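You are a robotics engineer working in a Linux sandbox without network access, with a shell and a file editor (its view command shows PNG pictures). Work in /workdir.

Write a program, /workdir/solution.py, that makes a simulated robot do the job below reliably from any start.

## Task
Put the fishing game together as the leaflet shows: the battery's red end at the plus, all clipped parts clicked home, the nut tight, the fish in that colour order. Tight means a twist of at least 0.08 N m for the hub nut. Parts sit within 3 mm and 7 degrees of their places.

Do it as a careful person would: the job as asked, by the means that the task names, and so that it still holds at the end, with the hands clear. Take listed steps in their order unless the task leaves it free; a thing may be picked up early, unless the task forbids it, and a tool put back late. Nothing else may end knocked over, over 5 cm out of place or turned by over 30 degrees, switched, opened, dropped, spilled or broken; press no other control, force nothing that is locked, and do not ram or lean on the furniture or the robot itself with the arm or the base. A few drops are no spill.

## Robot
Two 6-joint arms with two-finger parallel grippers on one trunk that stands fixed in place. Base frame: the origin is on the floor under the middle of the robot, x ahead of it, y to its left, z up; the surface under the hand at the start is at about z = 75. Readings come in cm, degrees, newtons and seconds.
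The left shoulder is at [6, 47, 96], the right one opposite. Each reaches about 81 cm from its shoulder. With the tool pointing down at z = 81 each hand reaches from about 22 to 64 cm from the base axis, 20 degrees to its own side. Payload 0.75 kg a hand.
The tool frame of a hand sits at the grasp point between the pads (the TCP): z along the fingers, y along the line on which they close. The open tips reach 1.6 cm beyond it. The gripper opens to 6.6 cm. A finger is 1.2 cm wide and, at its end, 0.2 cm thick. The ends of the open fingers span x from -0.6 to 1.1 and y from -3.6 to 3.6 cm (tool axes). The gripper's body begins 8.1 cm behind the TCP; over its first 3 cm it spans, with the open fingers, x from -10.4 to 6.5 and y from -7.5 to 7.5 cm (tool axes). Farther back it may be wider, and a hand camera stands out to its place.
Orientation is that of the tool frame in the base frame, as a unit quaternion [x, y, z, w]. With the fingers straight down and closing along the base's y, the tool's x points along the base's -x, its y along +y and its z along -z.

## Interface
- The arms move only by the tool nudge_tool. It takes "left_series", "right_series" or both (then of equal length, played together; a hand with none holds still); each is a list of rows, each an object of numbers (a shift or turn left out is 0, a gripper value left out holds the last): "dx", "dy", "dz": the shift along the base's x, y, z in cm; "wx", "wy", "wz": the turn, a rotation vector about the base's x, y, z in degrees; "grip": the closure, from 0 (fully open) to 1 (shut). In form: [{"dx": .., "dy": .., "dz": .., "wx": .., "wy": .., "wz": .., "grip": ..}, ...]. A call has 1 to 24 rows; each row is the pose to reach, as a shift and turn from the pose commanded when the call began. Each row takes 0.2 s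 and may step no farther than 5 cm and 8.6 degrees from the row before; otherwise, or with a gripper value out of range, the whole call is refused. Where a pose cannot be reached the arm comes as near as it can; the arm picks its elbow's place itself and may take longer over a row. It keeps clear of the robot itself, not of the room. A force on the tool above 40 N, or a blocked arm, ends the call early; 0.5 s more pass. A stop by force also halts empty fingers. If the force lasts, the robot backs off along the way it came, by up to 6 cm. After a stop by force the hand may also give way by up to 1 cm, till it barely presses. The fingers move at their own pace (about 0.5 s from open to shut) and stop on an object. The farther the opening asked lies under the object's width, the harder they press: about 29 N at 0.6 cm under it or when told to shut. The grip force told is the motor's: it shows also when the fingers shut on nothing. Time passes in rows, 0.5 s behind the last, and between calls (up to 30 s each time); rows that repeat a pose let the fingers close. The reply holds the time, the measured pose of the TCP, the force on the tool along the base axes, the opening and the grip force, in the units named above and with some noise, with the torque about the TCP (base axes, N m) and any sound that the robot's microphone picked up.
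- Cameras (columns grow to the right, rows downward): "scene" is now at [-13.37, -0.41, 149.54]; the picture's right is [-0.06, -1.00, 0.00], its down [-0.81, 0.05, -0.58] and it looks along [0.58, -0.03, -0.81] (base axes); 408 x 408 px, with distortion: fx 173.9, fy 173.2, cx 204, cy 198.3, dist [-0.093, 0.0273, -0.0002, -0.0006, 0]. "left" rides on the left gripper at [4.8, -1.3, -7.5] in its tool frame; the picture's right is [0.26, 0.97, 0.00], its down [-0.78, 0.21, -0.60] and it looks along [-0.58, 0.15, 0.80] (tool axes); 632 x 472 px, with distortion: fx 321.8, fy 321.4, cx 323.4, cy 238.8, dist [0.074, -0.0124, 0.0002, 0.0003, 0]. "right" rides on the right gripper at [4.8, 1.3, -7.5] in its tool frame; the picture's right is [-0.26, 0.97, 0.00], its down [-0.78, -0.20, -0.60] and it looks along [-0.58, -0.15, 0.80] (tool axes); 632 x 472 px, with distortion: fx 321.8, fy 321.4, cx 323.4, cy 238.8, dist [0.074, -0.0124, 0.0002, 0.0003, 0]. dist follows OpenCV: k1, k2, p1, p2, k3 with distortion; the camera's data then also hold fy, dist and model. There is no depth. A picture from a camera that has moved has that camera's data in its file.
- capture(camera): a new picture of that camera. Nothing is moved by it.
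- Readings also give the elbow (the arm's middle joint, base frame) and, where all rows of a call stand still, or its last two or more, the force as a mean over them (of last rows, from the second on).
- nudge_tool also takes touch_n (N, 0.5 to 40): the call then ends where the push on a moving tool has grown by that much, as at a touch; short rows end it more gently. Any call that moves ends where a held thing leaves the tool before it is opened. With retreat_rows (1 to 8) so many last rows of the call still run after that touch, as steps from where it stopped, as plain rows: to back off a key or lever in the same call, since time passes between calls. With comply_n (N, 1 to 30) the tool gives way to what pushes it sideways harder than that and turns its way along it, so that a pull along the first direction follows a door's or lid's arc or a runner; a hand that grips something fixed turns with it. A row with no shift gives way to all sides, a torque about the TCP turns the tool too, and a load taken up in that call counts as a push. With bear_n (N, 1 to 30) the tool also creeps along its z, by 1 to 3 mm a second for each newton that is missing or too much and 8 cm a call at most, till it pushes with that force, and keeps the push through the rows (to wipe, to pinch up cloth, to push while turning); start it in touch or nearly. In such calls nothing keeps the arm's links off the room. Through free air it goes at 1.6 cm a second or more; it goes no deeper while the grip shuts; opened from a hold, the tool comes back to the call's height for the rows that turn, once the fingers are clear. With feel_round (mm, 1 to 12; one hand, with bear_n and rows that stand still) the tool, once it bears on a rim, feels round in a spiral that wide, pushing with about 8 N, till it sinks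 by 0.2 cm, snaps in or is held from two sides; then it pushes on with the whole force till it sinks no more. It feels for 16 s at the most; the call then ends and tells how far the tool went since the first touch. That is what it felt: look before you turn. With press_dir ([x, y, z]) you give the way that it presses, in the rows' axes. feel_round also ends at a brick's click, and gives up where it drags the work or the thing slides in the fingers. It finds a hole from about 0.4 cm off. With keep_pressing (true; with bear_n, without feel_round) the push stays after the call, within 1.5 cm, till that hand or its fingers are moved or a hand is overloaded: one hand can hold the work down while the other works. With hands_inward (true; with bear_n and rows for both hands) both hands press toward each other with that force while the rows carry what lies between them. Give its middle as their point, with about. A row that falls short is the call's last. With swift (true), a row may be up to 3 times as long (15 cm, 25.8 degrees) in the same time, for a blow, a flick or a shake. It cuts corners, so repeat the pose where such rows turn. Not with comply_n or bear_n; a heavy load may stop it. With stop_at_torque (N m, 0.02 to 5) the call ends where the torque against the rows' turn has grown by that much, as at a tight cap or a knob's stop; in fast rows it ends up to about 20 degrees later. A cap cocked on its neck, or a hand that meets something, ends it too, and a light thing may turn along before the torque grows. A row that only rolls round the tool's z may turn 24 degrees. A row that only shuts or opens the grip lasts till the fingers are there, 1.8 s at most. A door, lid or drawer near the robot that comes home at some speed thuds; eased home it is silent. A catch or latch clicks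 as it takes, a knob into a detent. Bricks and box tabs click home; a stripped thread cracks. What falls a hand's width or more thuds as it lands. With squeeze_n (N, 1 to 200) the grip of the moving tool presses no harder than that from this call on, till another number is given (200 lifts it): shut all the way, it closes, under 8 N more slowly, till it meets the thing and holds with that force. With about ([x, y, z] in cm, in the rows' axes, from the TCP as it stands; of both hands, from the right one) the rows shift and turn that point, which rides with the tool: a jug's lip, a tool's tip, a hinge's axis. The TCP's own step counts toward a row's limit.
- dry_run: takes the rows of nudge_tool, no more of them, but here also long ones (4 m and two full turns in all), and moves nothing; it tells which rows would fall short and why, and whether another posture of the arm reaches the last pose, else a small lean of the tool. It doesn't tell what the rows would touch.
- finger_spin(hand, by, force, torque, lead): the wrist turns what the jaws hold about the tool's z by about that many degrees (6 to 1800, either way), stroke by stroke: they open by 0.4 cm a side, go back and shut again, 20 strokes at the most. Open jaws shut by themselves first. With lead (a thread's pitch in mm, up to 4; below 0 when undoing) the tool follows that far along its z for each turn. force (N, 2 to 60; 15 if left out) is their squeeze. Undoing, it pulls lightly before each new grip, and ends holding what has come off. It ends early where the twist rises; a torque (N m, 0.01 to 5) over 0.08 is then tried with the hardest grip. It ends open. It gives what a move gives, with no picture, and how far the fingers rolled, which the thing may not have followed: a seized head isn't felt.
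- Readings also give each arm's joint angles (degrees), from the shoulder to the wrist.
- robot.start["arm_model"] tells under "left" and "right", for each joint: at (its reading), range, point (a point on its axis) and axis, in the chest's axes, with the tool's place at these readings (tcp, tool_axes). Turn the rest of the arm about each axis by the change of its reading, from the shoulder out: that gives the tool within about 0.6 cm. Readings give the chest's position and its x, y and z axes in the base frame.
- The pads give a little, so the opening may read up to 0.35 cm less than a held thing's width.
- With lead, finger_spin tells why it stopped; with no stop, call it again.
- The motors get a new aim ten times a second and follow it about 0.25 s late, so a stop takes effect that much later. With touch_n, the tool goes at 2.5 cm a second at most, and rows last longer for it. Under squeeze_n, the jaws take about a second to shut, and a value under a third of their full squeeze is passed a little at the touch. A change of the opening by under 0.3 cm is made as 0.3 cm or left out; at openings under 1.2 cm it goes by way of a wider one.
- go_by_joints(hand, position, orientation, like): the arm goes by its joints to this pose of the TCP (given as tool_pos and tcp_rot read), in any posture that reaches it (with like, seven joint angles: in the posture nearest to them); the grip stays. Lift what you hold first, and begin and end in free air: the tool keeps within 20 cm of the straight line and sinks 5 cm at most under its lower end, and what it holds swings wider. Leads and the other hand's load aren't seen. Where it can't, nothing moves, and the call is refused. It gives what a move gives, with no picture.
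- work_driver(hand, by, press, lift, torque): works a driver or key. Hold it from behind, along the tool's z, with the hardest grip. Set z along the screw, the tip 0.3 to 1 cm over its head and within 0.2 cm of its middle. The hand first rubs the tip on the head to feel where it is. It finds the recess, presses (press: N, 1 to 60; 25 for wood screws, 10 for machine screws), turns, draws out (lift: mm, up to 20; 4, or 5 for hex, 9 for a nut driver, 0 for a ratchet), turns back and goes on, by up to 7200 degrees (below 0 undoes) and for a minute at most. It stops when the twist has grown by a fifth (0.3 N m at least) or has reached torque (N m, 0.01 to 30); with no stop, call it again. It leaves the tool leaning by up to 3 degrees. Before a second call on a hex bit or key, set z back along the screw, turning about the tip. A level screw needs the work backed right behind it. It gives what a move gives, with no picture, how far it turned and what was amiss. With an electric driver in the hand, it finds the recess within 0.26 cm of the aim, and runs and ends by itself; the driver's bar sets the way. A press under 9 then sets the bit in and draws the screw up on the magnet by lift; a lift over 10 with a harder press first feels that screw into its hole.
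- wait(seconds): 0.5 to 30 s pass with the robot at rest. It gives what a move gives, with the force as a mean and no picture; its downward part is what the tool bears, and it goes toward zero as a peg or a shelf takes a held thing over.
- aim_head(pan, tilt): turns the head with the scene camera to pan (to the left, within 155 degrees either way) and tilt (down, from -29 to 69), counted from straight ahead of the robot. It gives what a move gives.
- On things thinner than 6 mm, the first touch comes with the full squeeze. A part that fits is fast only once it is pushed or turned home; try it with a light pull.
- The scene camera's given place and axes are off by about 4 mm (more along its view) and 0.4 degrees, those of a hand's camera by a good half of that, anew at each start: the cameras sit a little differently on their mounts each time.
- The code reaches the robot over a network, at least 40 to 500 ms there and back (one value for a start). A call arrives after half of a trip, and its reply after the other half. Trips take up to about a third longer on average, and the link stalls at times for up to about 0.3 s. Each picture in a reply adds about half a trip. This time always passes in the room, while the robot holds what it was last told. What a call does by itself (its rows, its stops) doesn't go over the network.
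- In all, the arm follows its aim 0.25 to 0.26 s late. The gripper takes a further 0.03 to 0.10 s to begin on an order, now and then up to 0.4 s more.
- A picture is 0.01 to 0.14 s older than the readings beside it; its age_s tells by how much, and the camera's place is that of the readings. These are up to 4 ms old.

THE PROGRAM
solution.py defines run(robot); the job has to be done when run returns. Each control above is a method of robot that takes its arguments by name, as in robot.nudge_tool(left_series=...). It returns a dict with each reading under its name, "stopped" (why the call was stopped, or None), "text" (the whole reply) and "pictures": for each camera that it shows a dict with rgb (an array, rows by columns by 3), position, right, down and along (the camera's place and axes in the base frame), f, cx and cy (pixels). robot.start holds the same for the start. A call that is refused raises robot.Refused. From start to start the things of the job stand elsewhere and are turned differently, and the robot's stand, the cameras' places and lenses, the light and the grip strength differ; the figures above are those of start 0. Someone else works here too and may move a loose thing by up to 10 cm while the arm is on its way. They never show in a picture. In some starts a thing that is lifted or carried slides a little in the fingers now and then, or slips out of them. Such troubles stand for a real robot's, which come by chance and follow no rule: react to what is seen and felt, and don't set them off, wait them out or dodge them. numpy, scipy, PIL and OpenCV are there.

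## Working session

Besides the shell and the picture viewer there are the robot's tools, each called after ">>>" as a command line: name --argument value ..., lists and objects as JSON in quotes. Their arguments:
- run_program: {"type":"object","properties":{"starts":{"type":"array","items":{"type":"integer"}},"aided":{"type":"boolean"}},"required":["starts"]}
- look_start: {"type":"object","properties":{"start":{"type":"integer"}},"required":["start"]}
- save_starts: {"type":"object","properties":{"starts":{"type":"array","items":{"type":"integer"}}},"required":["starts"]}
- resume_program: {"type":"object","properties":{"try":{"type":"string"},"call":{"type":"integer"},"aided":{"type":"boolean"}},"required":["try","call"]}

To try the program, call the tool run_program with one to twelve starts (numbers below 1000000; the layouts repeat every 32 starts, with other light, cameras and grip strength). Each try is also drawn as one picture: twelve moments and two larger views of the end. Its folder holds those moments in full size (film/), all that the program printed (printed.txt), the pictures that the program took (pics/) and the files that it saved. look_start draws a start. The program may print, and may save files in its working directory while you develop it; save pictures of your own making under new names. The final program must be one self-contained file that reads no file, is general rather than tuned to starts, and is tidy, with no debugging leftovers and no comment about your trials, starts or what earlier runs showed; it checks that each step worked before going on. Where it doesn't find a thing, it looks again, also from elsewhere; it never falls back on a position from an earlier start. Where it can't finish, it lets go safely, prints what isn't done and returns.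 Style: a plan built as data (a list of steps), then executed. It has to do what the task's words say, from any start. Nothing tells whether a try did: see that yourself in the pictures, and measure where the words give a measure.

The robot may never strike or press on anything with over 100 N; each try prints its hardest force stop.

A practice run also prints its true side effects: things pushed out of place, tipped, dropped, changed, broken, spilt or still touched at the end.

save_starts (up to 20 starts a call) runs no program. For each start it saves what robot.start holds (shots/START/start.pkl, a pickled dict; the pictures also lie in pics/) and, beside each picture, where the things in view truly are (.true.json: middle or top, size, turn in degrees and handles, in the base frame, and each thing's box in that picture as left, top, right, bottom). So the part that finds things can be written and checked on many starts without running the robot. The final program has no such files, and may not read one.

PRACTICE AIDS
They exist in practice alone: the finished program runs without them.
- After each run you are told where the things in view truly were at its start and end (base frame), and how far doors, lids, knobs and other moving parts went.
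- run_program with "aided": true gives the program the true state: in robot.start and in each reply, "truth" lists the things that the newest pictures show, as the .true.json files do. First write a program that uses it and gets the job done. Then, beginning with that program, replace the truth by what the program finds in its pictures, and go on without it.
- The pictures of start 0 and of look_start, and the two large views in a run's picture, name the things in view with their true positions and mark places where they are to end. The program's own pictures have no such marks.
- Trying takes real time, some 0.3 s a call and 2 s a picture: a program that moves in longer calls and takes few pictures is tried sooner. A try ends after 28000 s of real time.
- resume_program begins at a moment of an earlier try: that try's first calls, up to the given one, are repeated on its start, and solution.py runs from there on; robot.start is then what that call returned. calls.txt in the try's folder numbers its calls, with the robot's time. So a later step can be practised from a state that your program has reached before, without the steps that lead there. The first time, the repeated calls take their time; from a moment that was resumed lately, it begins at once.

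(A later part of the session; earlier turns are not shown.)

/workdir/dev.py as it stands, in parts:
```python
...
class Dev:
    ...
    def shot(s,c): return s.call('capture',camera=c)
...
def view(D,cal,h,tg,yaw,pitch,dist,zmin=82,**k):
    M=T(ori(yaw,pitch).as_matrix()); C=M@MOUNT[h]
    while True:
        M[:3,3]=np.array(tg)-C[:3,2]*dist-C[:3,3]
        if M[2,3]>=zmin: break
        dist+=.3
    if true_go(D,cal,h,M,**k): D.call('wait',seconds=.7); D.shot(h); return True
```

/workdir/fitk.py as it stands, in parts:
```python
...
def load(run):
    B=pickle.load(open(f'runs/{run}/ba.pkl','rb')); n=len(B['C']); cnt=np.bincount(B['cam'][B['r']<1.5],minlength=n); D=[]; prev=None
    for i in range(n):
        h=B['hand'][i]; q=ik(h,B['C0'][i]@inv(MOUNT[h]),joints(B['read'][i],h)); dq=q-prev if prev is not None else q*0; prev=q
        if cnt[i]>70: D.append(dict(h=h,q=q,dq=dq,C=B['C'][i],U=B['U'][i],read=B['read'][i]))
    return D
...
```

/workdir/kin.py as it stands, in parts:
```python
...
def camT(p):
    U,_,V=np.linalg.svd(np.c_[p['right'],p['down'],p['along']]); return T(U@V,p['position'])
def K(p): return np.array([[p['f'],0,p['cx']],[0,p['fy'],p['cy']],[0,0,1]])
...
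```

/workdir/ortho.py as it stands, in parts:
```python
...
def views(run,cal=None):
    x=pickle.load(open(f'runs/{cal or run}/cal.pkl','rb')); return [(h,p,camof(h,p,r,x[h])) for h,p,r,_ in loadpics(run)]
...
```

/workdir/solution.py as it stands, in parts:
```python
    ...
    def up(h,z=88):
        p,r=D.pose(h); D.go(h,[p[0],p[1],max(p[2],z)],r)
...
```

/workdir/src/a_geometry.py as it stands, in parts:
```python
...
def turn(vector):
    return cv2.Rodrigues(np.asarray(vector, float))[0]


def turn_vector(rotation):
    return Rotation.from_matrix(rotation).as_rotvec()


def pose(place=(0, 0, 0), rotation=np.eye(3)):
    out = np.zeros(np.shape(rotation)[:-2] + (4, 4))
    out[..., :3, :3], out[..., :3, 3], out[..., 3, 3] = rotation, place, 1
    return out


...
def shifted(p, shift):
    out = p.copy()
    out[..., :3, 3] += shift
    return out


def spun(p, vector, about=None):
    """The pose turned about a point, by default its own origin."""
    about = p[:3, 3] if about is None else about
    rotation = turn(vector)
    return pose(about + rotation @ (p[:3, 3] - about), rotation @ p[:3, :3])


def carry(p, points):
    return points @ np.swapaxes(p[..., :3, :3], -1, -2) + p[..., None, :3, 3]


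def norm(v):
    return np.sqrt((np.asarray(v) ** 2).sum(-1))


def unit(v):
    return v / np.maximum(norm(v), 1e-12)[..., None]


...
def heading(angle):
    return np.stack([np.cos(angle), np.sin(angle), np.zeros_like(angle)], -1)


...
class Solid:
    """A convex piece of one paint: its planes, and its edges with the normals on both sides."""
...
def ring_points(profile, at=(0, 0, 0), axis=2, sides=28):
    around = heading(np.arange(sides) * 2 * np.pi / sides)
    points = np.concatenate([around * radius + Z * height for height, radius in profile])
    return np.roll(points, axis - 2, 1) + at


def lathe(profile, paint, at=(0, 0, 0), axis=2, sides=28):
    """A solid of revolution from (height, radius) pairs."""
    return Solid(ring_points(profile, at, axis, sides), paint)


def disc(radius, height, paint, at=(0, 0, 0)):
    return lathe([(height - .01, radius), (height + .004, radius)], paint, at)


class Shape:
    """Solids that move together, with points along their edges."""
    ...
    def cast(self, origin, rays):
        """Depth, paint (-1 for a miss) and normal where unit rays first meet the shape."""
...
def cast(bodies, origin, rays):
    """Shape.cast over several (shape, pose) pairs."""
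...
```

View /workdir/v/a.png

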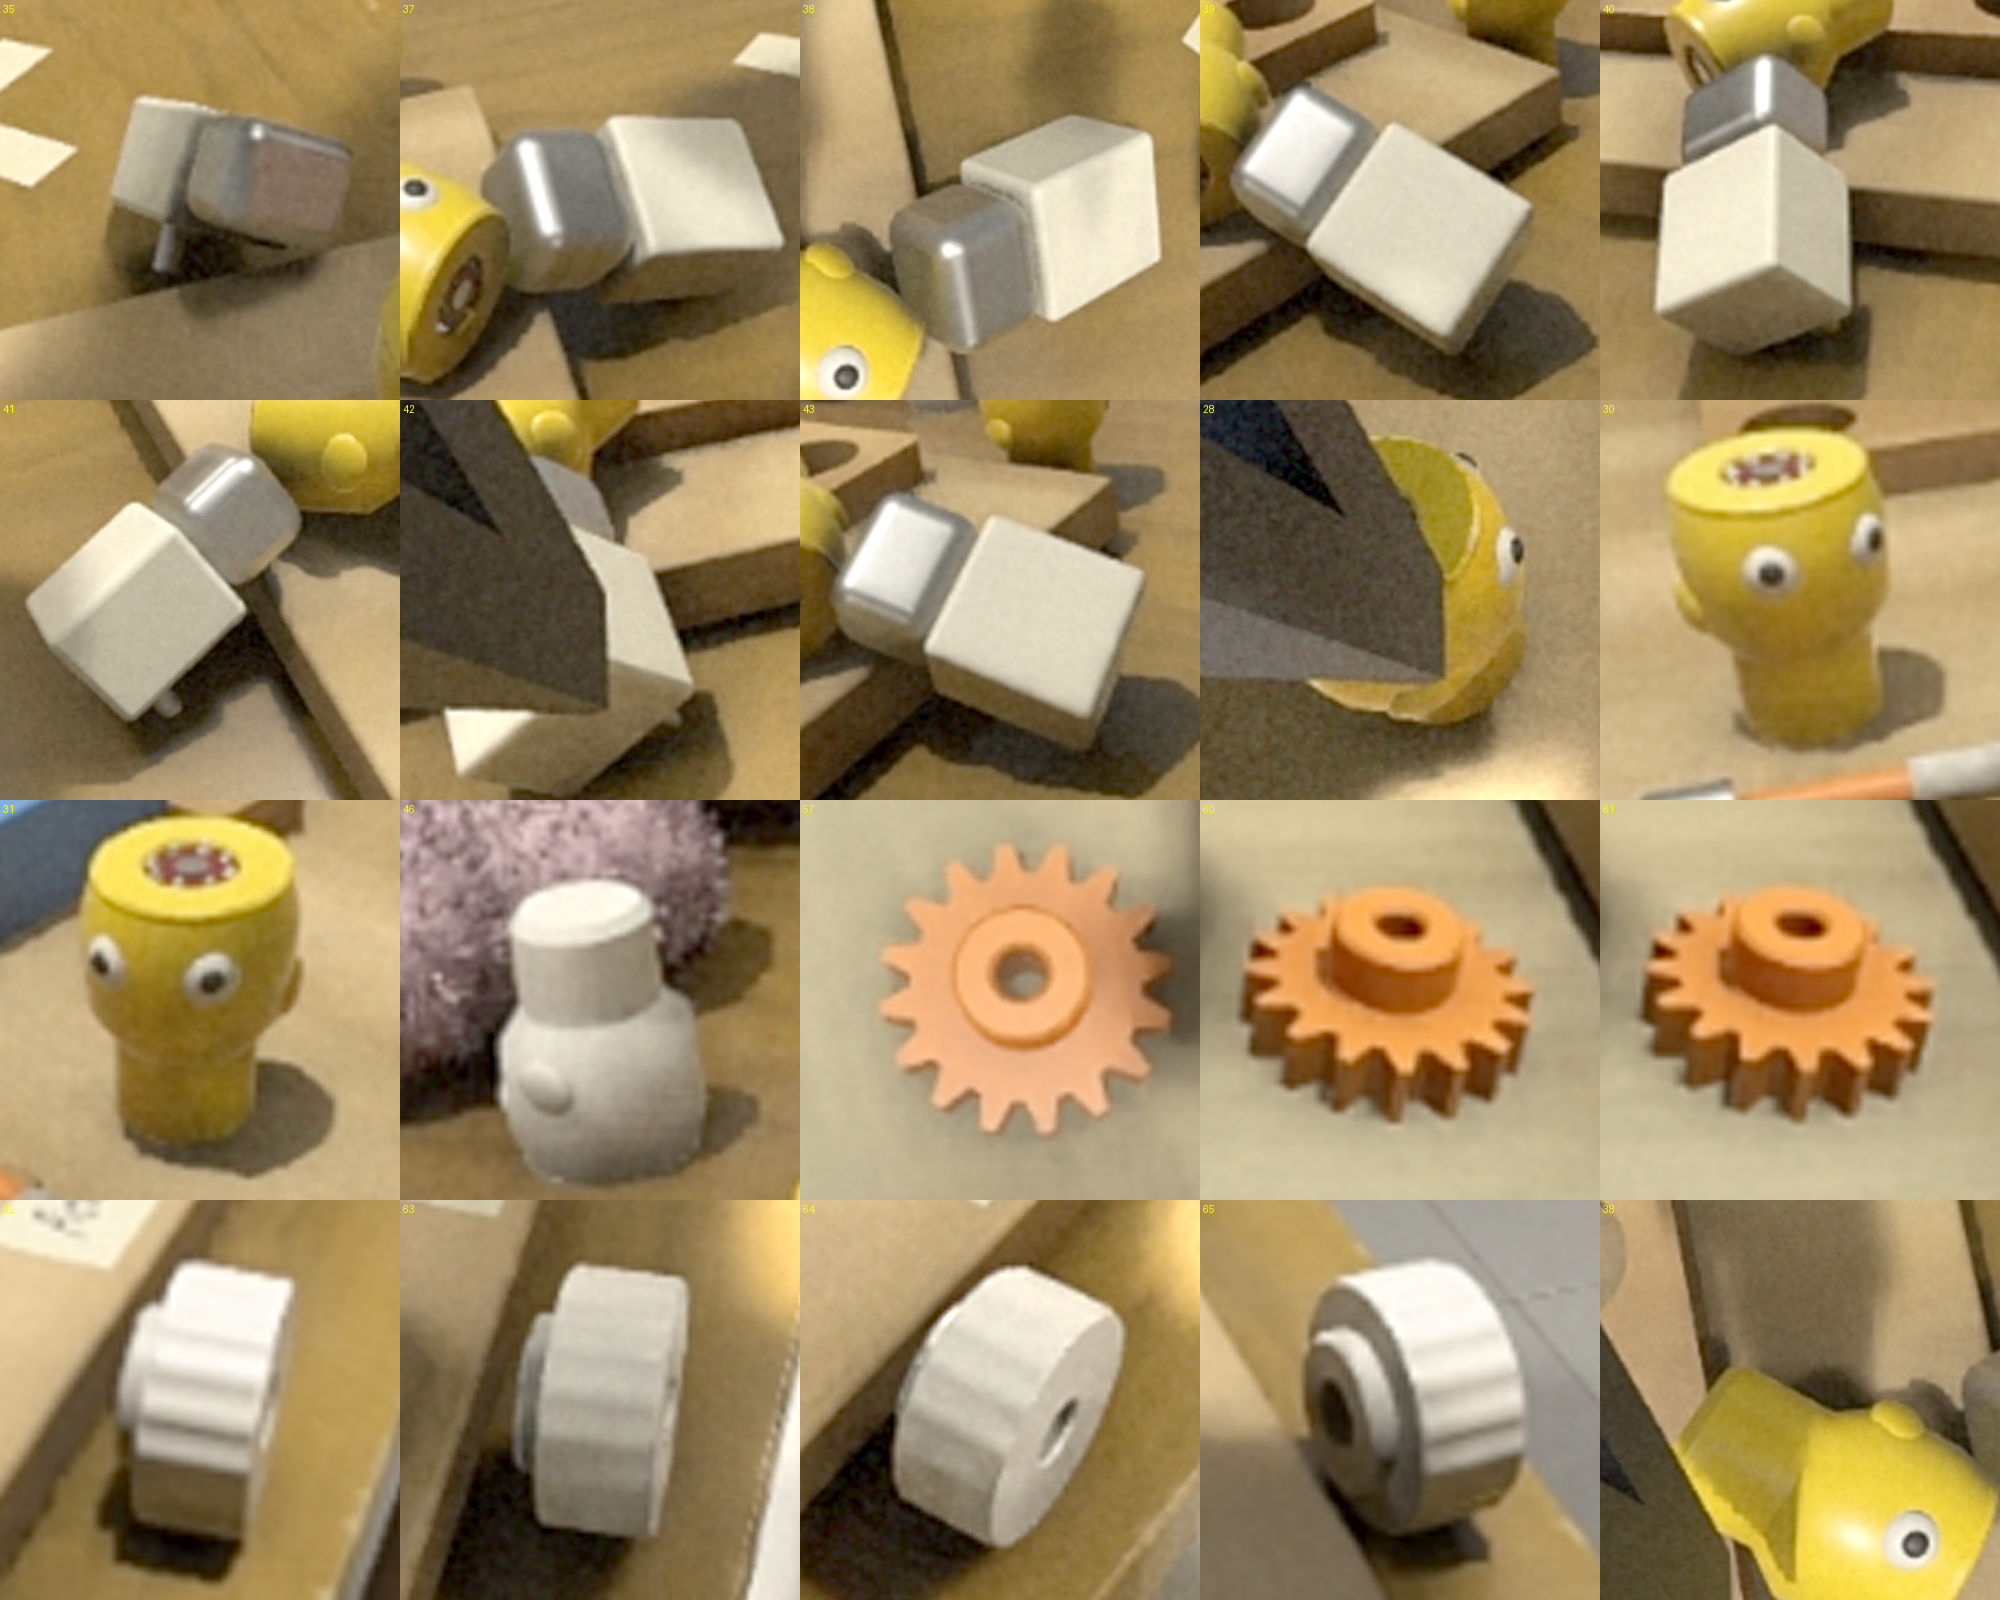

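```bash
cd /workdir; cat > src/b_shapes.py <<'EOF'
# ---------------------------------------------------------------- the things, in cm
# The work frame has its origin under the middle of the blue base, x away from the robot and z up.

WOOD, BLUE, LABEL, RED, YELLOW, WHITE, ORANGE, GREEN, LIME, TEAL, CREAM, STEEL, BLACK, MOUTH, HOLLOW = range(15)
TABLE_TOP, BOARD_TOP, BAY_FLOOR, BASE_TOP = 75.0, 76.4, 77.2, 78.4
SPINDLE = np.array([0, 3.8, 0])
POND_HOLES = 5.85 * heading((np.arange(9) * 40 - 90) * DEG)


def rounded_box(low, high, radius, paint):
    ball = ring_points([(radius * np.sin(a), radius * np.cos(a)) for a in np.arange(-90, 91, 30) * DEG], sides=12)
    inner = itertools.product(*zip(np.add(low, radius), np.subtract(high, radius)))
    return Solid(np.concatenate([ball + corner for corner in inner]).round(6), paint)


def base_wing(side):
    arc = 3 * heading(np.linspace(0, 90, 9) * DEG)[:, :2]
    outline = np.r_[arc + [7.37, 10.46], (arc + [7.37, 10.46]) * [1, -1], [[2.75, 13.46], [2.75, -13.46]]]
    return Solid([(side * x, y, z) for x, y in outline for z in (BOARD_TOP, BASE_TOP)], BLUE)


def rod_clips(x):
    for y, inner, outer, floor in ((-8.7, .65, .92, 79.0), (-4.3, .65, .92, 79.0), (5.8, .31, .55, 79.3)):
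        yield box((x - inner, x + inner), (y - .3, y + .3), (BASE_TOP, floor), BLUE)
        for side in (-1, 1):
            yield box((x + side * inner, x + side * outer), (y - .3, y + .3), (BASE_TOP, 79.9), BLUE)


BASE = Shape([
    base_wing(1), base_wing(-1),
    box((-2.75, 2.75), (-4.4, 13.46), (BOARD_TOP, BASE_TOP), BLUE),
    box((-2.75, 2.75), (-13.46, -12.8), (BOARD_TOP, BASE_TOP), BLUE),
    box((-2.75, 2.75), (-12.8, -4.4), (BOARD_TOP, BAY_FLOOR), BLUE),
    box((-7, -4), (-12.5, -5.5), (BASE_TOP - .01, BASE_TOP + .004), LABEL),
    box((.45, 1.55), (-11.4, -10.4), (BAY_FLOOR - .01, BAY_FLOOR + .004), RED),
    box((5, 6), (-10.4, -8.2), (BASE_TOP - .01, BASE_TOP + .01), BLACK),
    box((5.15, 5.85), (-9.05, -8.35), (BASE_TOP, 78.85), WHITE),
], spacing=.25)
FITTINGS = Shape([
    lathe([(BASE_TOP, 1.4), (78.5, 1.4)], BLUE, SPINDLE),
    lathe([(78.5, .39), (81.3, .39)], BLUE, SPINDLE),
    lathe([(81.3, .3), (82.6, .3)], STEEL, SPINDLE),
    *rod_clips(-9.2), *rod_clips(9.2),
    *[box((x - .25, x + .25), (y - .25, y + .25), (BAY_FLOOR, 78.6), BLUE)
      for x in (-2.45, 2.45) for y in (-5.15, -12.55)],
])


def fish_shape(paint, p=(1.1, 1.3, .65, 1.2, .9, -.45, .85, .6)):
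    return Shape([
        lathe([(p[5], p[4]), (0, p[3]), (p[2], p[1]), (1.2, (p[0] + p[1]) / 2 + .05), (1.7, p[0])], paint),
        lathe([(-1.7, p[6] - .15), (-1.55, p[6]), (p[5], p[6])], paint),
        disc(p[7], 1.7, MOUTH),
    ])


def motor_shape(p=(-.2, .95, .45, -1.35, 1.0, .35, .3, 1.0, .12)):
    return Shape([
        box((-1.1, 1.1), (p[0], 2), (-1.35, p[2]), CREAM),
        rounded_box((-p[1], -2, p[3]), (p[1], p[0], p[5]), p[6], STEEL),
        lathe([(p[2], p[8]), (1.35, p[8])], STEEL, (0, p[7], 0), sides=12),
    ])


def cog_shape(p=(1.07, 0, .57, .2)):
    return Shape([lathe([(-.6, p[0]), (p[1], p[0])], ORANGE), lathe([(p[1], p[2]), (.6, p[2])], ORANGE),
                  disc(p[3], .6, HOLLOW), disc(p[3], -.596, HOLLOW)], spacing=.1)


def nut_shape(p=(1.27, -.4, .8, .33, .4)):
    return Shape([lathe([(p[1], p[0]), (.7, p[0])], WHITE), lathe([(-.7, p[2]), (p[1], p[2])], WHITE),
                  disc(p[3], .7, HOLLOW), disc(p[4], -.696, HOLLOW)], spacing=.1)


def battery_shape(p=(.7, 1.0, 2.4, -2.5)):
    return Shape([lathe([(p[3], p[0]), (p[1], p[0])], BLACK), lathe([(p[1], p[0]), (p[2], p[0])], RED)])


def rod_shape(p=(.6, -2.3, .27, 4.3, 5.6, 7.7, .35)):
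    return Shape([
        lathe([(-8.6, p[0]), (p[1], p[0])], ORANGE), lathe([(p[1], p[2]), (p[5], p[2])], ORANGE, sides=16),
        lathe([(p[3], p[2] + .01), (p[4], p[2] + .01)], WHITE, sides=16),
        lathe([(p[5], p[6]), (8.6, p[6])], STEEL, sides=16),
    ], spacing=.2)


def housing_shape(p=(.8, 2.15, 1.3, -1.1, -.65, 1.1, 1.2, -2.4, .9, 2.95, 4.25, 1.0)):
    return Shape([box((-p[9], p[9]), (-p[10], p[10]), (-1, p[11]), GREEN)] + [
        disc(r, p[11], LIME, (x, y, 0)) for x, y, r in np.reshape(p[:9], (3, 3))], spacing=.2)


def turntable_shape(p=(7.5, .4, 7.8, -.3, 1.55, .45, .95, 5.85)):
    return Shape([
        lathe([(p[3], p[0]), (p[1], p[0])], TEAL, sides=72), lathe([(-1.4, p[2]), (p[3], p[2])], TEAL, sides=72),
        lathe([(p[1], p[4]), (1.4, p[4])], TEAL), disc(p[5], 1.4, HOLLOW),
        *[disc(p[6], p[1], HOLLOW, hole * p[7] / 5.85) for hole in POND_HOLES],
    ], spacing=.25)


def finger_points(opening, side, p=(-.25, .6, .05, -2.3, 2.6, .5, 2.6, 0, 0, -2.3, 2.6)):
    y = opening / 2 + p[7]
    points = [(x, y + dy, 1.6 + p[8]) for x in p[:2] for dy in (0, p[2])]
    points += [(x, y + p[5], -4.5) for x in p[3:5]] + [(x, y + p[6], -4.5) for x in p[9:11]]
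    return np.array(points) * [1, side, 1]


EOF
cat > src/c_vision.py <<'EOF'
# ---------------------------------------------------------------- pictures

# Per paint: log(R/G), log(B/G) and log brightness, then how far each of them strays.
PAINTS = np.array([
    (.25, -.55, 4.6, .12, .25, .7), (-.55, .45, 4.6, .22, .15, .7), (.05, -.9, 5.1, .07, .4, .5),
    (1.1, -.1, 4.3, .3, .2, .7), (.15, -1.5, 4.6, .1, .45, .7), (.05, -.1, 5.1, .06, .12, .5),
    (.75, -.85, 4.7, .2, .3, .6), (-.65, -.75, 4.2, .25, .25, .7), (-.3, -.9, 4.6, .15, .25, .6),
    (-.75, 0, 4.8, .25, .1, .6), (.08, -.22, 5.1, .06, .12, .5), (.05, -.1, 4.5, .12, .15, .8),
    (.05, -.05, 3.4, .15, .2, .5), (.5, 0, 4.2, .35, .2, .7), (0, 0, 3.5, .7, .7, .7)])
Outline = namedtuple('Outline', 'points pixels across paints weights')


def colour_features(rgb):
    logs = np.log(np.asarray(rgb, np.float32) + 8)
    return np.stack([logs[..., 0] - logs[..., 1], logs[..., 2] - logs[..., 1], logs.mean(-1)], -1)


def likeness(features, paint):
    """From 1 for the very colour of a paint down to 0."""
    model = PAINTS[paint].astype(np.float32)
    distance = (((features - model[..., :3]) / model[..., 3:]) ** 2).sum(-1)
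    return 1 / (1 + (distance / 7) ** 3)


@lru_cache(maxsize=3)
def straightening(fx, fy, cx, cy, dist, size):
    matrix = np.array([[fx, 0, cx], [0, fy, cy], [0, 0, 1]])
    return cv2.initUndistortRectifyMap(matrix, np.array(dist), None, matrix, size, cv2.CV_32FC2)[0]


def camera_pose(shot):
    return pose(shot['position'], Rotation.from_matrix(np.c_[shot['right'], shot['down'], shot['along']]).as_matrix())


class View:
    """A picture without distortion, and the pose of its camera."""

    def __init__(self, shot, where):
        self.where = where
        self.focal = np.array([shot['f'], shot.get('fy', shot['f'])])
        self.centre = np.array([shot['cx'], shot['cy']])
        self.size = shot['rgb'].shape[1::-1]
        lookup = straightening(*self.focal, *self.centre, tuple(shot.get('dist', [0] * 5)), self.size)
        self.image = cv2.remap(np.ascontiguousarray(shot['rgb']), lookup, None, cv2.INTER_CUBIC)
        self.open = np.zeros(shot['rgb'].shape[:2], np.uint8)
        self.open[3:-3, 3:-3] = 1
        self.open = cv2.remap(self.open, lookup, None, cv2.INTER_NEAREST)
        self.cast_off = np.zeros(3, np.float32)

    def project(self, points):
        local = (points - self.where[:3, 3]) @ self.where[:3, :3]
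        return local[..., :2] / np.maximum(local[..., 2:], .3) * self.focal + self.centre

    def rays(self, pixels):
        return unit(np.c_[(pixels - self.centre) / self.focal, np.ones(len(pixels))]) @ self.where[:3, :3].T

    def shows(self, pixels):
        column, row = np.clip(pixels + .5, 0, np.subtract(self.size, 1)).astype(int).T
        return (self.open[row, column] > 0).T

    def colours(self, pixels):
        grid = pixels.reshape(len(pixels), -1, 2).astype(np.float32)
        return cv2.remap(self.image, grid, None, cv2.INTER_LINEAR).reshape(*pixels.shape[:-1], 3).astype(np.float32)

    def features(self, rgb):
        return colour_features(rgb) - self.cast_off

    def outline(self, shape, where, others=(), most=260):
        """Where edges of the shape should show, and which paints lie on their two sides."""
        eye = self.where[:3, 3]
        facing = np.einsum('nki,ni->nk', shape.normals, (eye - where[:3, 3]) @ where[:3, :3] - shape.points) > 0
        chosen = np.flatnonzero((facing[:, 0] != facing[:, 1]) | (facing[:, 0] & shape.creased))
        points = carry(where, shape.points[chosen])
        pixels = self.project(points)
        along = self.project(points + shape.tangents[chosen] @ where[:3, :3].T * .01) - pixels
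        keep = np.flatnonzero(self.shows(pixels))
        keep = keep[np.linspace(0, len(keep) - 1, min(len(keep), most)).astype(int)]
        points, pixels, along = points[keep], pixels[keep], along[keep]
        across = unit(along[:, ::-1] * [1, -1])
        probes = np.concatenate([pixels - 1.5 * across, pixels + 1.5 * across, pixels])
        depth, paint, normal = cast([(shape, where), *others], eye, self.rays(probes))
        depth, paint, normal = np.minimum(depth, 1e3).reshape(3, -1), paint.reshape(3, -1), normal.reshape(3, -1, 3)
        distance = norm(points - eye)
        marked = (paint[0] != paint[1]) | ((normal[0] * normal[1]).sum(1) < .8) | (abs(depth[0] - depth[1]) > 1)
        keep = marked & (depth[2] > distance - .06) & (paint[:2].max(0) >= 0)
        weights = np.minimum(norm(along) * distance / self.focal[0] * 100, 1)
        return Outline(points[keep], pixels[keep], across[keep], paint[:2, keep].T, weights[keep])

    def search(self, outline, reach):
        """Offsets of the edges found across each outline point, and how well each one suits its paints."""
        steps = np.arange(-reach - 3, reach + 4)
        line = outline.pixels[:, None] + steps[:, None] * outline.across[:, None]
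        aside = 1.3 * outline.across[:, None, ::-1] * [1, -1]
        rgb = (self.colours(line - aside) + self.colours(line) + self.colours(line + aside)) / 3
        change = norm(rgb[:, 4:-1] - rgb[:, 2:-3]), norm(rgb[:, 3:-2] - rgb[:, 1:-4]), norm(rgb[:, 5:] - rgb[:, 3:-2])
        middle, before, after = change
        offsets = steps[3:-2] + (after - before) / np.maximum(2 * (2 * middle - before - after), 1e-3)
        contrast = (middle / (4 + .07 * rgb[:, 3:-2].mean(-1))) ** 2
        features = self.features(rgb)
        sides = features[:, 1:-4], features[:, 5:]
        first, second = outline.paints[:, :1], outline.paints[:, 1:]
        suits = 1
        for side, paint, other in ((sides[0], first, second), (sides[1], second, first)):
            own, foreign = likeness(side, paint), likeness(side, other)
            suits = suits * np.where(paint < 0, 1 - .7 * foreign, .03 + .97 * own)
        peak = (middle > before) & (middle >= after) & self.shows(line[:, 3:-2])
        return offsets, peak * suits * contrast / (2 + contrast)

    def slopes(self, outline, about):
        """Pixels that each edge moves per shift and turn (about a point) of the shape."""
        local = (outline.points - self.where[:3, 3]) @ self.where[:3, :3]
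        flat = outline.across * self.focal / local[:, 2:]
        pull = np.c_[flat, -(flat * local[:, :2]).sum(1) / local[:, 2]] @ self.where[:3, :3].T
        return np.c_[pull, np.cross(outline.points - about, pull)]


Fit = namedtuple('Fit', 'where score firmness')


def fit_pose(shape, start, views, leeway, reaches=(10, 5, 3), others=(), most=260):
    """Draw the shape's edges onto those in the views. leeway: how far it may stray, as a 6 x 6 covariance."""
    where, stiffness = start, np.linalg.inv(leeway)
    for reach in reaches:
        seen = [(view, outline) for view in views for outline in [view.outline(shape, where, others, most)]
                if len(outline.points)]
        if not seen:
            return Fit(where, 0., np.zeros((6, 6)))
        slopes = np.concatenate([view.slopes(outline, where[:3, 3]) for view, outline in seen])
        weights = np.concatenate([outline.weights for _, outline in seen])
        offsets, evidence = map(np.concatenate, zip(*[view.search(outline, reach) for view, outline in seen]))
        home = np.r_[start[:3, 3] - where[:3, 3], turn_vector(start[:3, :3] @ where[:3, :3].T)]
        step = np.zeros(6)
        for blur in np.geomspace(reach / 2, max(reach / 6, .8), 5):
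            pull = evidence * np.exp(-.5 * ((offsets - (slopes @ step)[:, None]) / blur) ** 2)
            total = pull.sum(1) + 1e-9
            weighted = slopes.T * (weights * total / (total + .1) / blur ** 2 / 4)
            firmness = weighted @ slopes
            step = np.linalg.solve(firmness + stiffness, weighted @ ((pull * offsets).sum(1) / total) + stiffness @ home)
        where = shifted(spun(where, step[3:]), step[:3])
    return Fit(where, float(pull.max(1) @ weights / (weights.sum() + 5)), firmness)


def leeway(shift, angle):
    return np.diag(np.r_[np.broadcast_to(shift, 3), np.broadcast_to(angle, 3) * DEG] ** 2)


EOF
cat > build.py <<'EOF'
import glob,sys
out=sys.argv[1] if len(sys.argv)>1 else 'lib.py'
open('/workdir/'+out,'w').write(''.join(open(f).read() for f in sorted(glob.glob('/workdir/src/*.py'))).rstrip()+'\n')
EOF
cat > tools.py <<'EOF'
import os
os.environ.setdefault('OPENBLAS_NUM_THREADS','1')
import pickle,sys,time
import lib
from lib import *
from mont import grid,plot
np.set_printoptions(precision=3,suppress=True,linewidth=170)
def overlay(view,bodies,centre=None,half=None,out=400,others=(),most=2000,gamma=.65,rot=True):
    if centre is None: A=np.array([[1.,0,0],[0,1,0]]); size=view.size
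    else:
        u=view.project(np.array(centre,float)); d=norm(np.array(centre)-view.where[:3,3]); s=out/(2*half*view.focal[0]/d); A=np.array([[s,0,out/2-s*u[0]],[0,s,out/2-s*u[1]]]); size=(out,out)
    im=cv2.warpAffine(view.image,A,size,flags=cv2.INTER_CUBIC); im=(im/255.)**gamma; im=np.ascontiguousarray((im/max(np.percentile(im,99.5),.3)).clip(0,1)*255).astype(np.uint8)
    for shape,where in bodies:
        o=view.outline(shape,where,others,most)
        for p in o.pixels@A[:,:2].T+A[:,2]: cv2.circle(im,(int(round(p[0])),int(round(p[1]))),0 if centre is None else 1,(255,0,255),-1)
    return im
def oldviews(idx=None):
    import kin
    V=pickle.load(open('/workdir/v/VB.pkl','rb')); MK=cv2.imread('/workdir/v/mask.png',0); MK={'left':MK[:,:632],'right':MK[:,632:]}; out=[]
    for h,p,C in (V if idx is None else [V[i] for i in idx]):
        v=View(p,C); v.open&=(cv2.remap(MK[h],straightening(*v.focal,*v.centre,tuple(p['dist']),v.size),None,0)>0).astype(np.uint8); v.hand=h; out.append(v)
    return out
def fit_shape(builder,p0,items,sig=.1,iters=4,reach=3,free=None,pose_sig=(.3,5)):
    """items: list of [pose, views]; refines the parameters and the poses together"""
    from scipy.spatial import cKDTree
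    p0=np.array(p0,float); p=p0.copy(); n=len(p); free=range(n) if free is None else free
    for it in range(iters):
        S=builder(p); alt={k:builder(p+.02*np.eye(n)[k]) for k in free}; H=np.eye(n)/sig**2; g=(p0-p)/sig**2; res=[]
        for item in items:
            item[0]=fit_pose(S,item[0],item[1],leeway(*pose_sig),(reach+2,reach,reach),most=600).where; J=[];r=[];w=[]
            for v in item[1]:
                o=v.outline(S,item[0],(),900)
                if len(o.points)<5: continue
                off,ev=v.search(o,reach); pull=ev*np.exp(-.5*(off/(reach/2))**2); k=pull.argmax(1); i=np.arange(len(k)); Jp=np.zeros((len(k),n))
                key=lambda q:np.c_[q.points*10,np.abs(q.across)*3]
                for j,A in alt.items():
                    a=v.outline(A,item[0],(),5000); d,m=cKDTree(key(a)).query(key(o)); dd=((a.pixels[m]-o.pixels)*a.across[m]).sum(1)*np.sign((a.across[m]*o.across).sum(1))/.02
                    Jp[:,j]=np.where((d<2)&(abs(dd)<1.6*v.focal[0]/norm(o.points-v.where[:3,3])),dd,0)
                J.append(np.c_[Jp,v.slopes(o,item[0][:3,3])]); r.append(off[i,k]); w.append(pull[i,k]*o.weights)
            J,r,w=map(np.concatenate,(J,r,w)); A=(J.T*w)@J; b=(J.T*w)@r; A[n:,n:]+=np.linalg.inv(leeway(*pose_sig)); K=A[:n,n:]@np.linalg.inv(A[n:,n:])
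            H+=A[:n,:n]-K@A[n:,:n]; g+=b[:n]-K@b[n:]; res.append(np.sqrt((w*r*r).sum()/w.sum()))
        p+=np.linalg.solve(H,g)
    print('p',p,'\n sd',np.sqrt(np.diag(np.linalg.inv(H))),'rms',np.round(res,2)); return p
EOF
python3 build.py; cat > t1.py <<'EOF'
from tools import *
V=oldviews(range(70)); o=np.array([41.3,-5,0]); E=lambda *a:Rotation.from_euler('xyz',a,degrees=True).as_matrix()
ims=[]
def show(S,P,idx,half,n=4,lw=(.3,5)):
    t=time.time(); f=fit_pose(S,P,[V[i] for i in idx],leeway(*lw),(12,6,3,3)); print(f.where[:3,3],f.where[:3,2],round(f.score,2),round(time.time()-t,2))
    for i in idx[:n]: ims.append(overlay(V[i],[(S,f.where)],f.where[:3,3],half))
    return f.where
show(fish_shape(YELLOW),pose(np.array([35.1,-23.4,78.1])-o),[30,31,29,28],2.4,3)
show(fish_shape(WHITE),pose(np.array([61.1,-31.3,76.7])-o,E(180,0,0)),[46,47,45],2.4,2)
show(cog_shape(),pose(np.array([29.7,33.1,75.6])-o),[57,60,61,58,59],1.7,2)
best=max((fit_pose(nut_shape(),pose(np.array([24.8,1.2,76.3])-o,E(90,0,a)),[V[i] for i in (62,63,64,65)],leeway(.3,20)) for a in range(0,360,30)),key=lambda f:f.score)
show(nut_shape(),best.where,[63,64,65,62],2,3)
M=motor_shape()
best=max((fit_pose(M,pose(np.array([49.4,-41.7,76.7])-o,E(0,0,a)@E(140,0,0)@E(0,0,b)),[V[i] for i in (38,39,41)],leeway(.5,25)) for a in range(0,360,45) for b in range(0,360,45)),key=lambda f:f.score)
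show(M,best.where,[35,37,38,40,41,39,43],3,5)
show(battery_shape(),pose((-10,25,77.6),E(0,90,0)),[52,53,54,55,56],3.2,2)
show(housing_shape(),pose((-3.8,-29,77.4)),[22,23,24,25,26,27],6,1)
show(turntable_shape(),pose((4,25.5,77.8)),[48,49,50,51],9,2)
grid(ims,'v/a.png',cols=5)
EOF
python3 t1.py
```

```text
[ -6.284 -18.368  78.317] [ 0.001 -0.001  1.   ] 0.31 0.03
[ 19.648 -26.26   76.81 ] [ 0.    -0.003 -1.   ] 0.42 0.02
[-11.607  38.048  75.492] [-0.048 -0.043  0.998] 0.31 0.03
[-16.521   6.053  76.182] [-0.997 -0.08   0.001] 0.39 0.03
[  8.01  -36.585  76.738] [ 0.441  0.435 -0.785] 0.32 0.05
[-10.001  24.93   77.496] [ 1.     0.011 -0.006] 0.4 0.03
[ -3.842 -29.028  77.545] [-0.002 -0.005  1.   ] 0.41 0.05
[ 3.987 25.478 77.655] [ 0.005 -0.004  1.   ] 0.3 0.04
```

View /workdir/v/a.png

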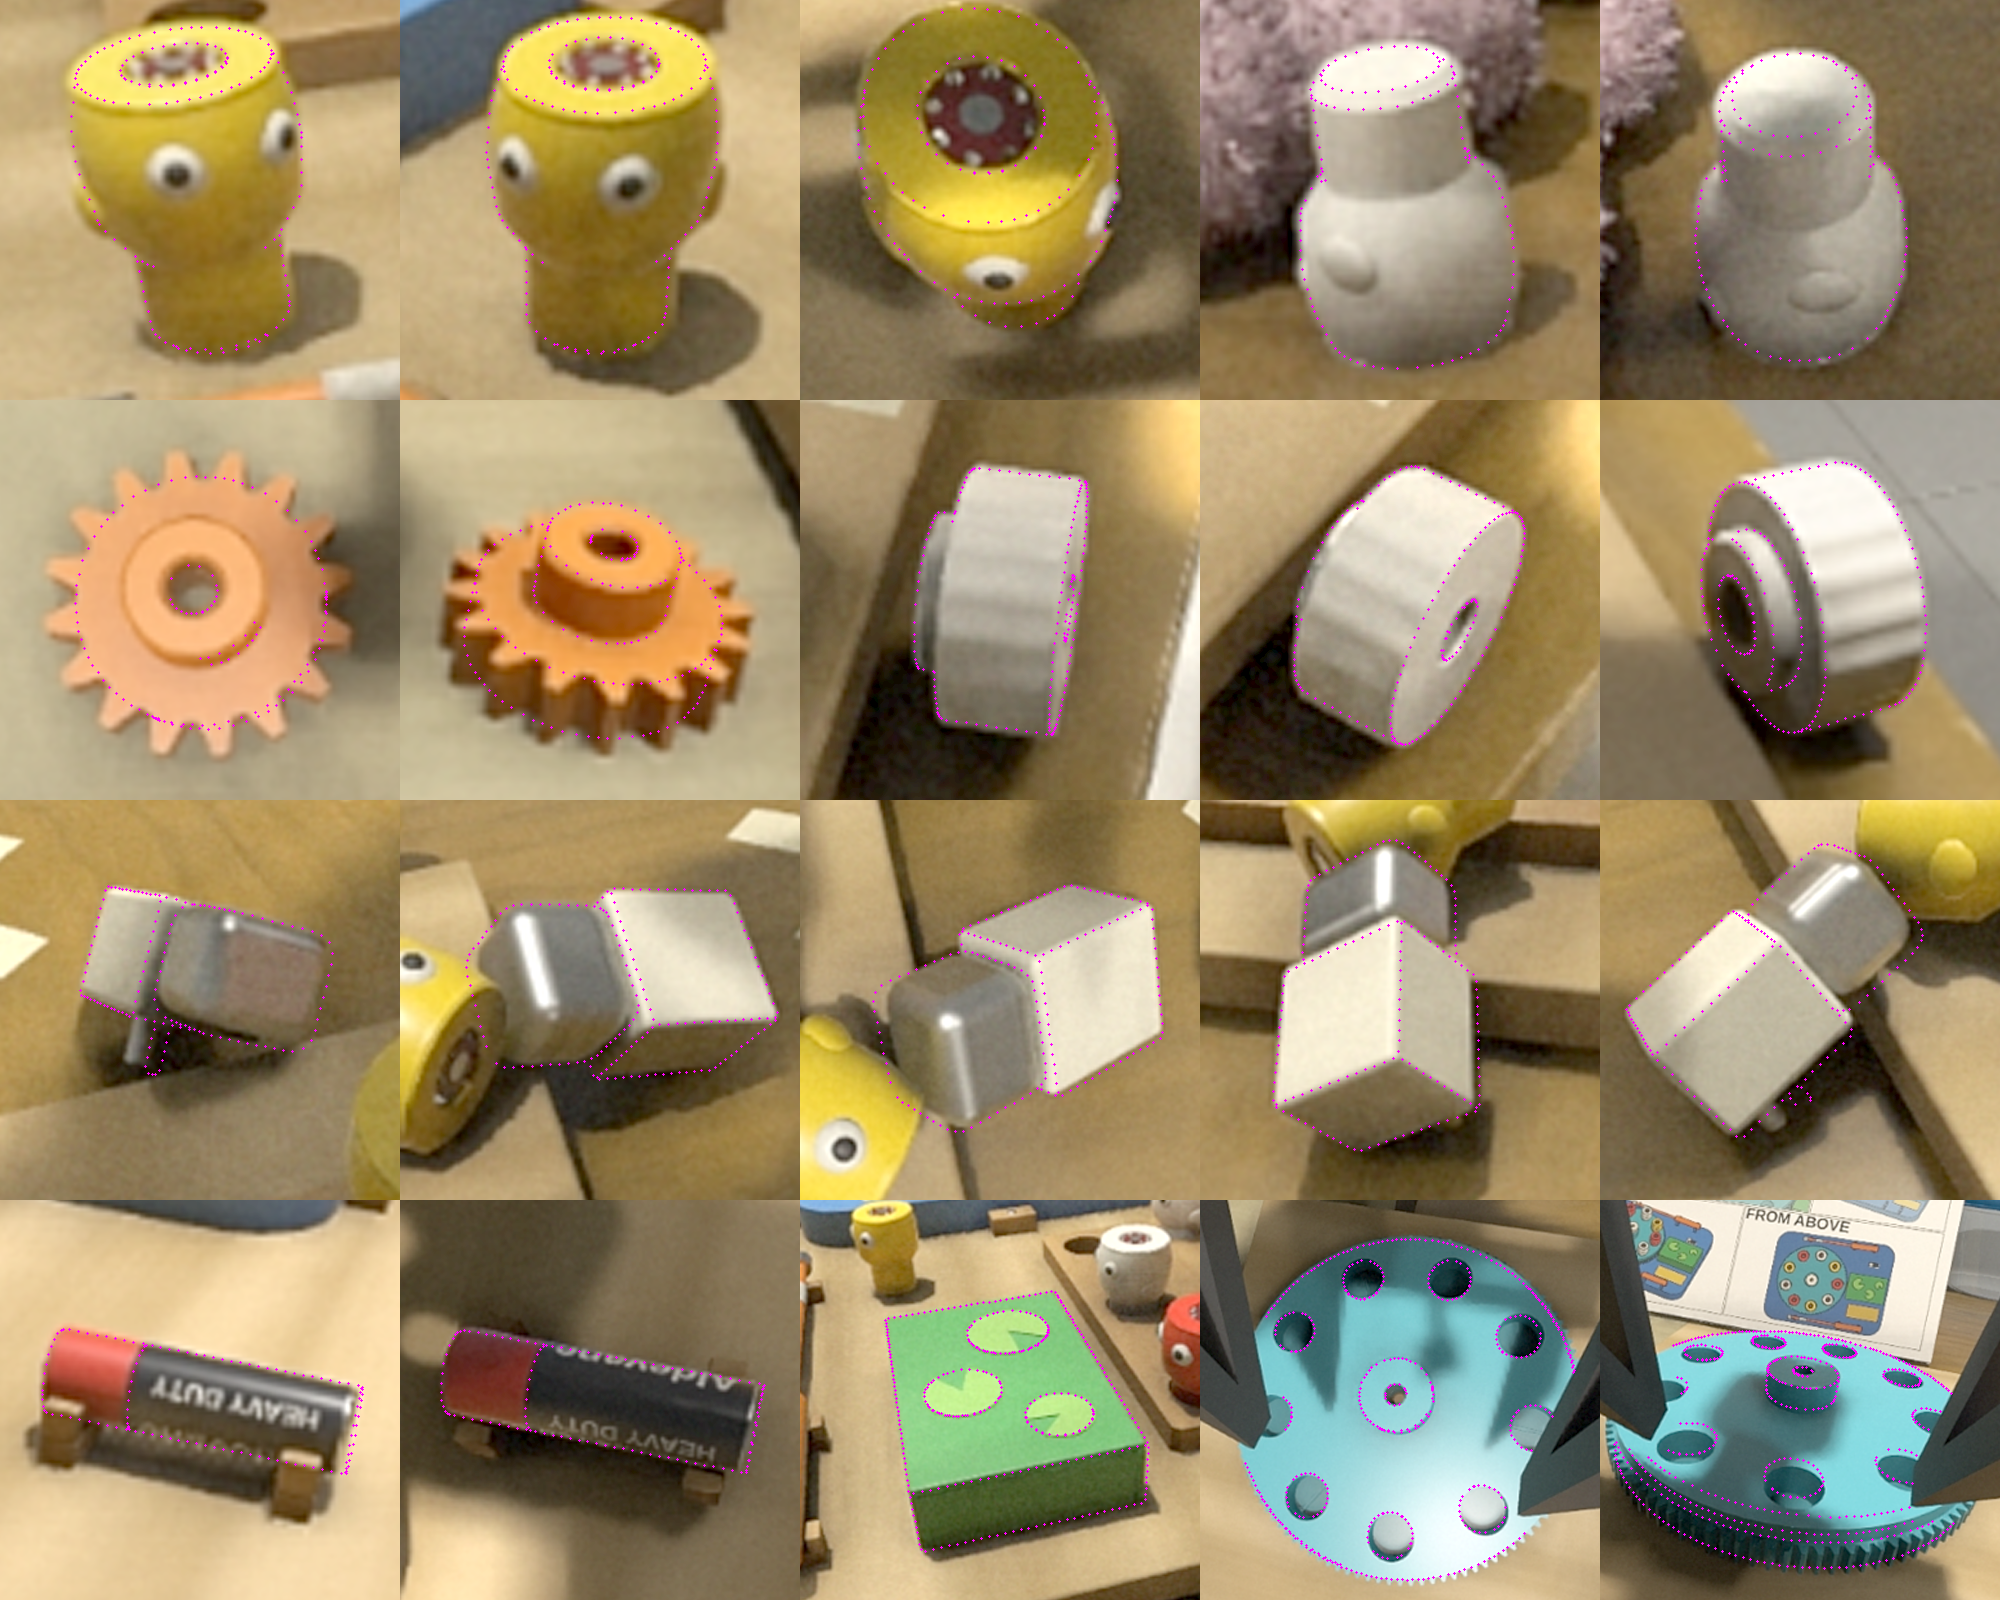

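```bash
cd /workdir; python3 - <<'EOF'
import re
s=open('src/b_shapes.py').read()
a=s.index('def cog_shape'); b=s.index('def nut_shape')
s=s[:a]+'''def cog_shape(p=(1.0, 0.03, .6, .22, 1.28, .06, .14)):
    bar = [(a * r, b * w, z) for r, w in ((p[4], p[5]), (p[0] - .03, p[6])) for a in (-1, 1) for b in (-1, 1)
           for z in (-.6, p[1])]
    return Shape([lathe([(-.6, p[0]), (p[1], p[0])], ORANGE), lathe([(p[1], p[2]), (.6, p[2])], ORANGE),
                  *[Solid(bar @ turn(Z * k * 22.5 * DEG), ORANGE) for k in range(8)],
                  disc(p[3], .6, HOLLOW), disc(p[3], -.596, HOLLOW)], spacing=.1)


'''+s[b:]
open('src/b_shapes.py','w').write(s)
EOF
python3 build.py; cat > t2.py <<'EOF'
from tools import *
lib.PAINTS[:,3:]*=2.5
V=oldviews(); o=np.array([41.3,-5,0]); E=lambda *a:Rotation.from_euler('xyz',a,degrees=True).as_matrix()
G=lambda *i:[V[k] for k in i]
def near(c,n=10,r=range(253)):
    L=[(norm(V[k].where[:3,3]-c),k) for k in r if V[k].shows(V[k].project(np.array([c])+np.r_[np.eye(3),-np.eye(3)]*1.5)).all() and (c-V[k].where[:3,3])@V[k].where[:3,2]>0]
    return [V[k] for _,k in sorted(L)[:n]]
ims=[]
def do(name,B,items,half,n=2,**k):
    print(name); p=fit_shape(B,B.__defaults__[0],items,**k)
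    for it in items:
        for v in it[1][:n]: ims.append(overlay(v,[(B(p),it[0])],it[0][:3,3],half))
fy=lambda p=fish_shape.__defaults__[0]:fish_shape(YELLOW,p)
do('fish',fy,[[pose((-6.28,-18.37,78.3)),near(np.array((-6.28,-18.37,78.3)),8,range(35))],[pose((19.65,-26.26,76.8),E(180,0,0)),G(46,47,45)],[pose((14.8,-33.1,76.8)),G(44,45,36,47,46)]],2.4,1)
do('cog',cog_shape,[[pose((-11.6,38.05,75.5),E(0,0,120)),G(57,60,61,58,59)]],1.7,3)
do('nut',nut_shape,[[pose((-16.52,6.05,76.18),E(0,-90,5)),G(63,64,65,62)]],2,2)
M=motor_shape()
best=max((fit_pose(M,pose(np.array([49.4,-41.7,76.7])-o,E(0,0,a)@E(140,0,0)@E(0,0,b)),G(38,39,41),leeway(.5,25)) for a in range(0,360,45) for b in range(0,360,45)),key=lambda f:f.score)
mm=lambda p=(-.2,.9,.45,-1.25,1.3,.3,.3,1.25,.14):motor_shape(p)
do('motor',mm,[[best.where,G(35,37,38,41,39,40,43)]],3,4,iters=6,reach=4)
do('bat',battery_shape,[[pose((-10,24.93,77.5),E(0,90,0)),G(52,53,54,55,56)]],3.2,2)
do('hous',housing_shape,[[pose((-3.8,-29,77.5)),G(22,23,24,25,26,27)]],6,1)
do('tt',turntable_shape,[[pose((4,25.5,77.65)),G(49,50,48,51)]],9,2)
do('rod',rod_shape,[[pose((-10,-25,77.7),E(-90,0,0)),G(31,33,28,29,30,32,34,22,23)]],8,2)
grid(ims,'v/a.png',cols=5)
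EOF
python3 t2.py
```

```text
fish
p [ 1.167  1.287  0.614  1.241  0.932 -0.464  0.921  0.562] 
 sd [0.003 0.009 0.064 0.006 0.018 0.013 0.006 0.003] rms [0.76 0.52 0.57]
cog
p [1.059 0.028 0.586 0.239 1.314 0.05  0.148] 
 sd [0.006 0.008 0.006 0.005 0.006 0.005 0.006] rms [0.54]
nut
p [ 1.289 -0.422  0.777  0.358  0.343] 
 sd [0.007 0.009 0.015 0.022 0.019] rms [0.53]
motor
p [-0.324  0.939  0.296 -1.471  1.3    0.153  0.328  1.242  0.121] 
 sd [0.008 0.013 0.012 0.017 0.1   0.019 0.024 0.037 0.026] rms [0.83]
bat
p [ 0.699  1.006  2.352 -2.457] 
 sd [0.006 0.057 0.058 0.058] rms [0.71]
hous
p [ 0.818  1.986  1.284 -1.075 -0.827  1.087  1.23  -2.605  0.883  2.938  4.28   0.983] 
 sd [0.007 0.008 0.004 0.007 0.009 0.005 0.01  0.01  0.006 0.004 0.006 0.009] rms [0.69]
tt
p [ 7.714  0.27   7.852 -0.304  1.581  0.419  0.991  6.001] 
 sd [0.004 0.007 0.006 0.009 0.005 0.01  0.002 0.003] rms [0.49]
rod
p [ 0.592 -2.356  0.25   4.174  5.625  7.661  0.442] 
 sd [0.005 0.017 0.004 0.017 0.034 0.013 0.01 ] rms [0.69]
```

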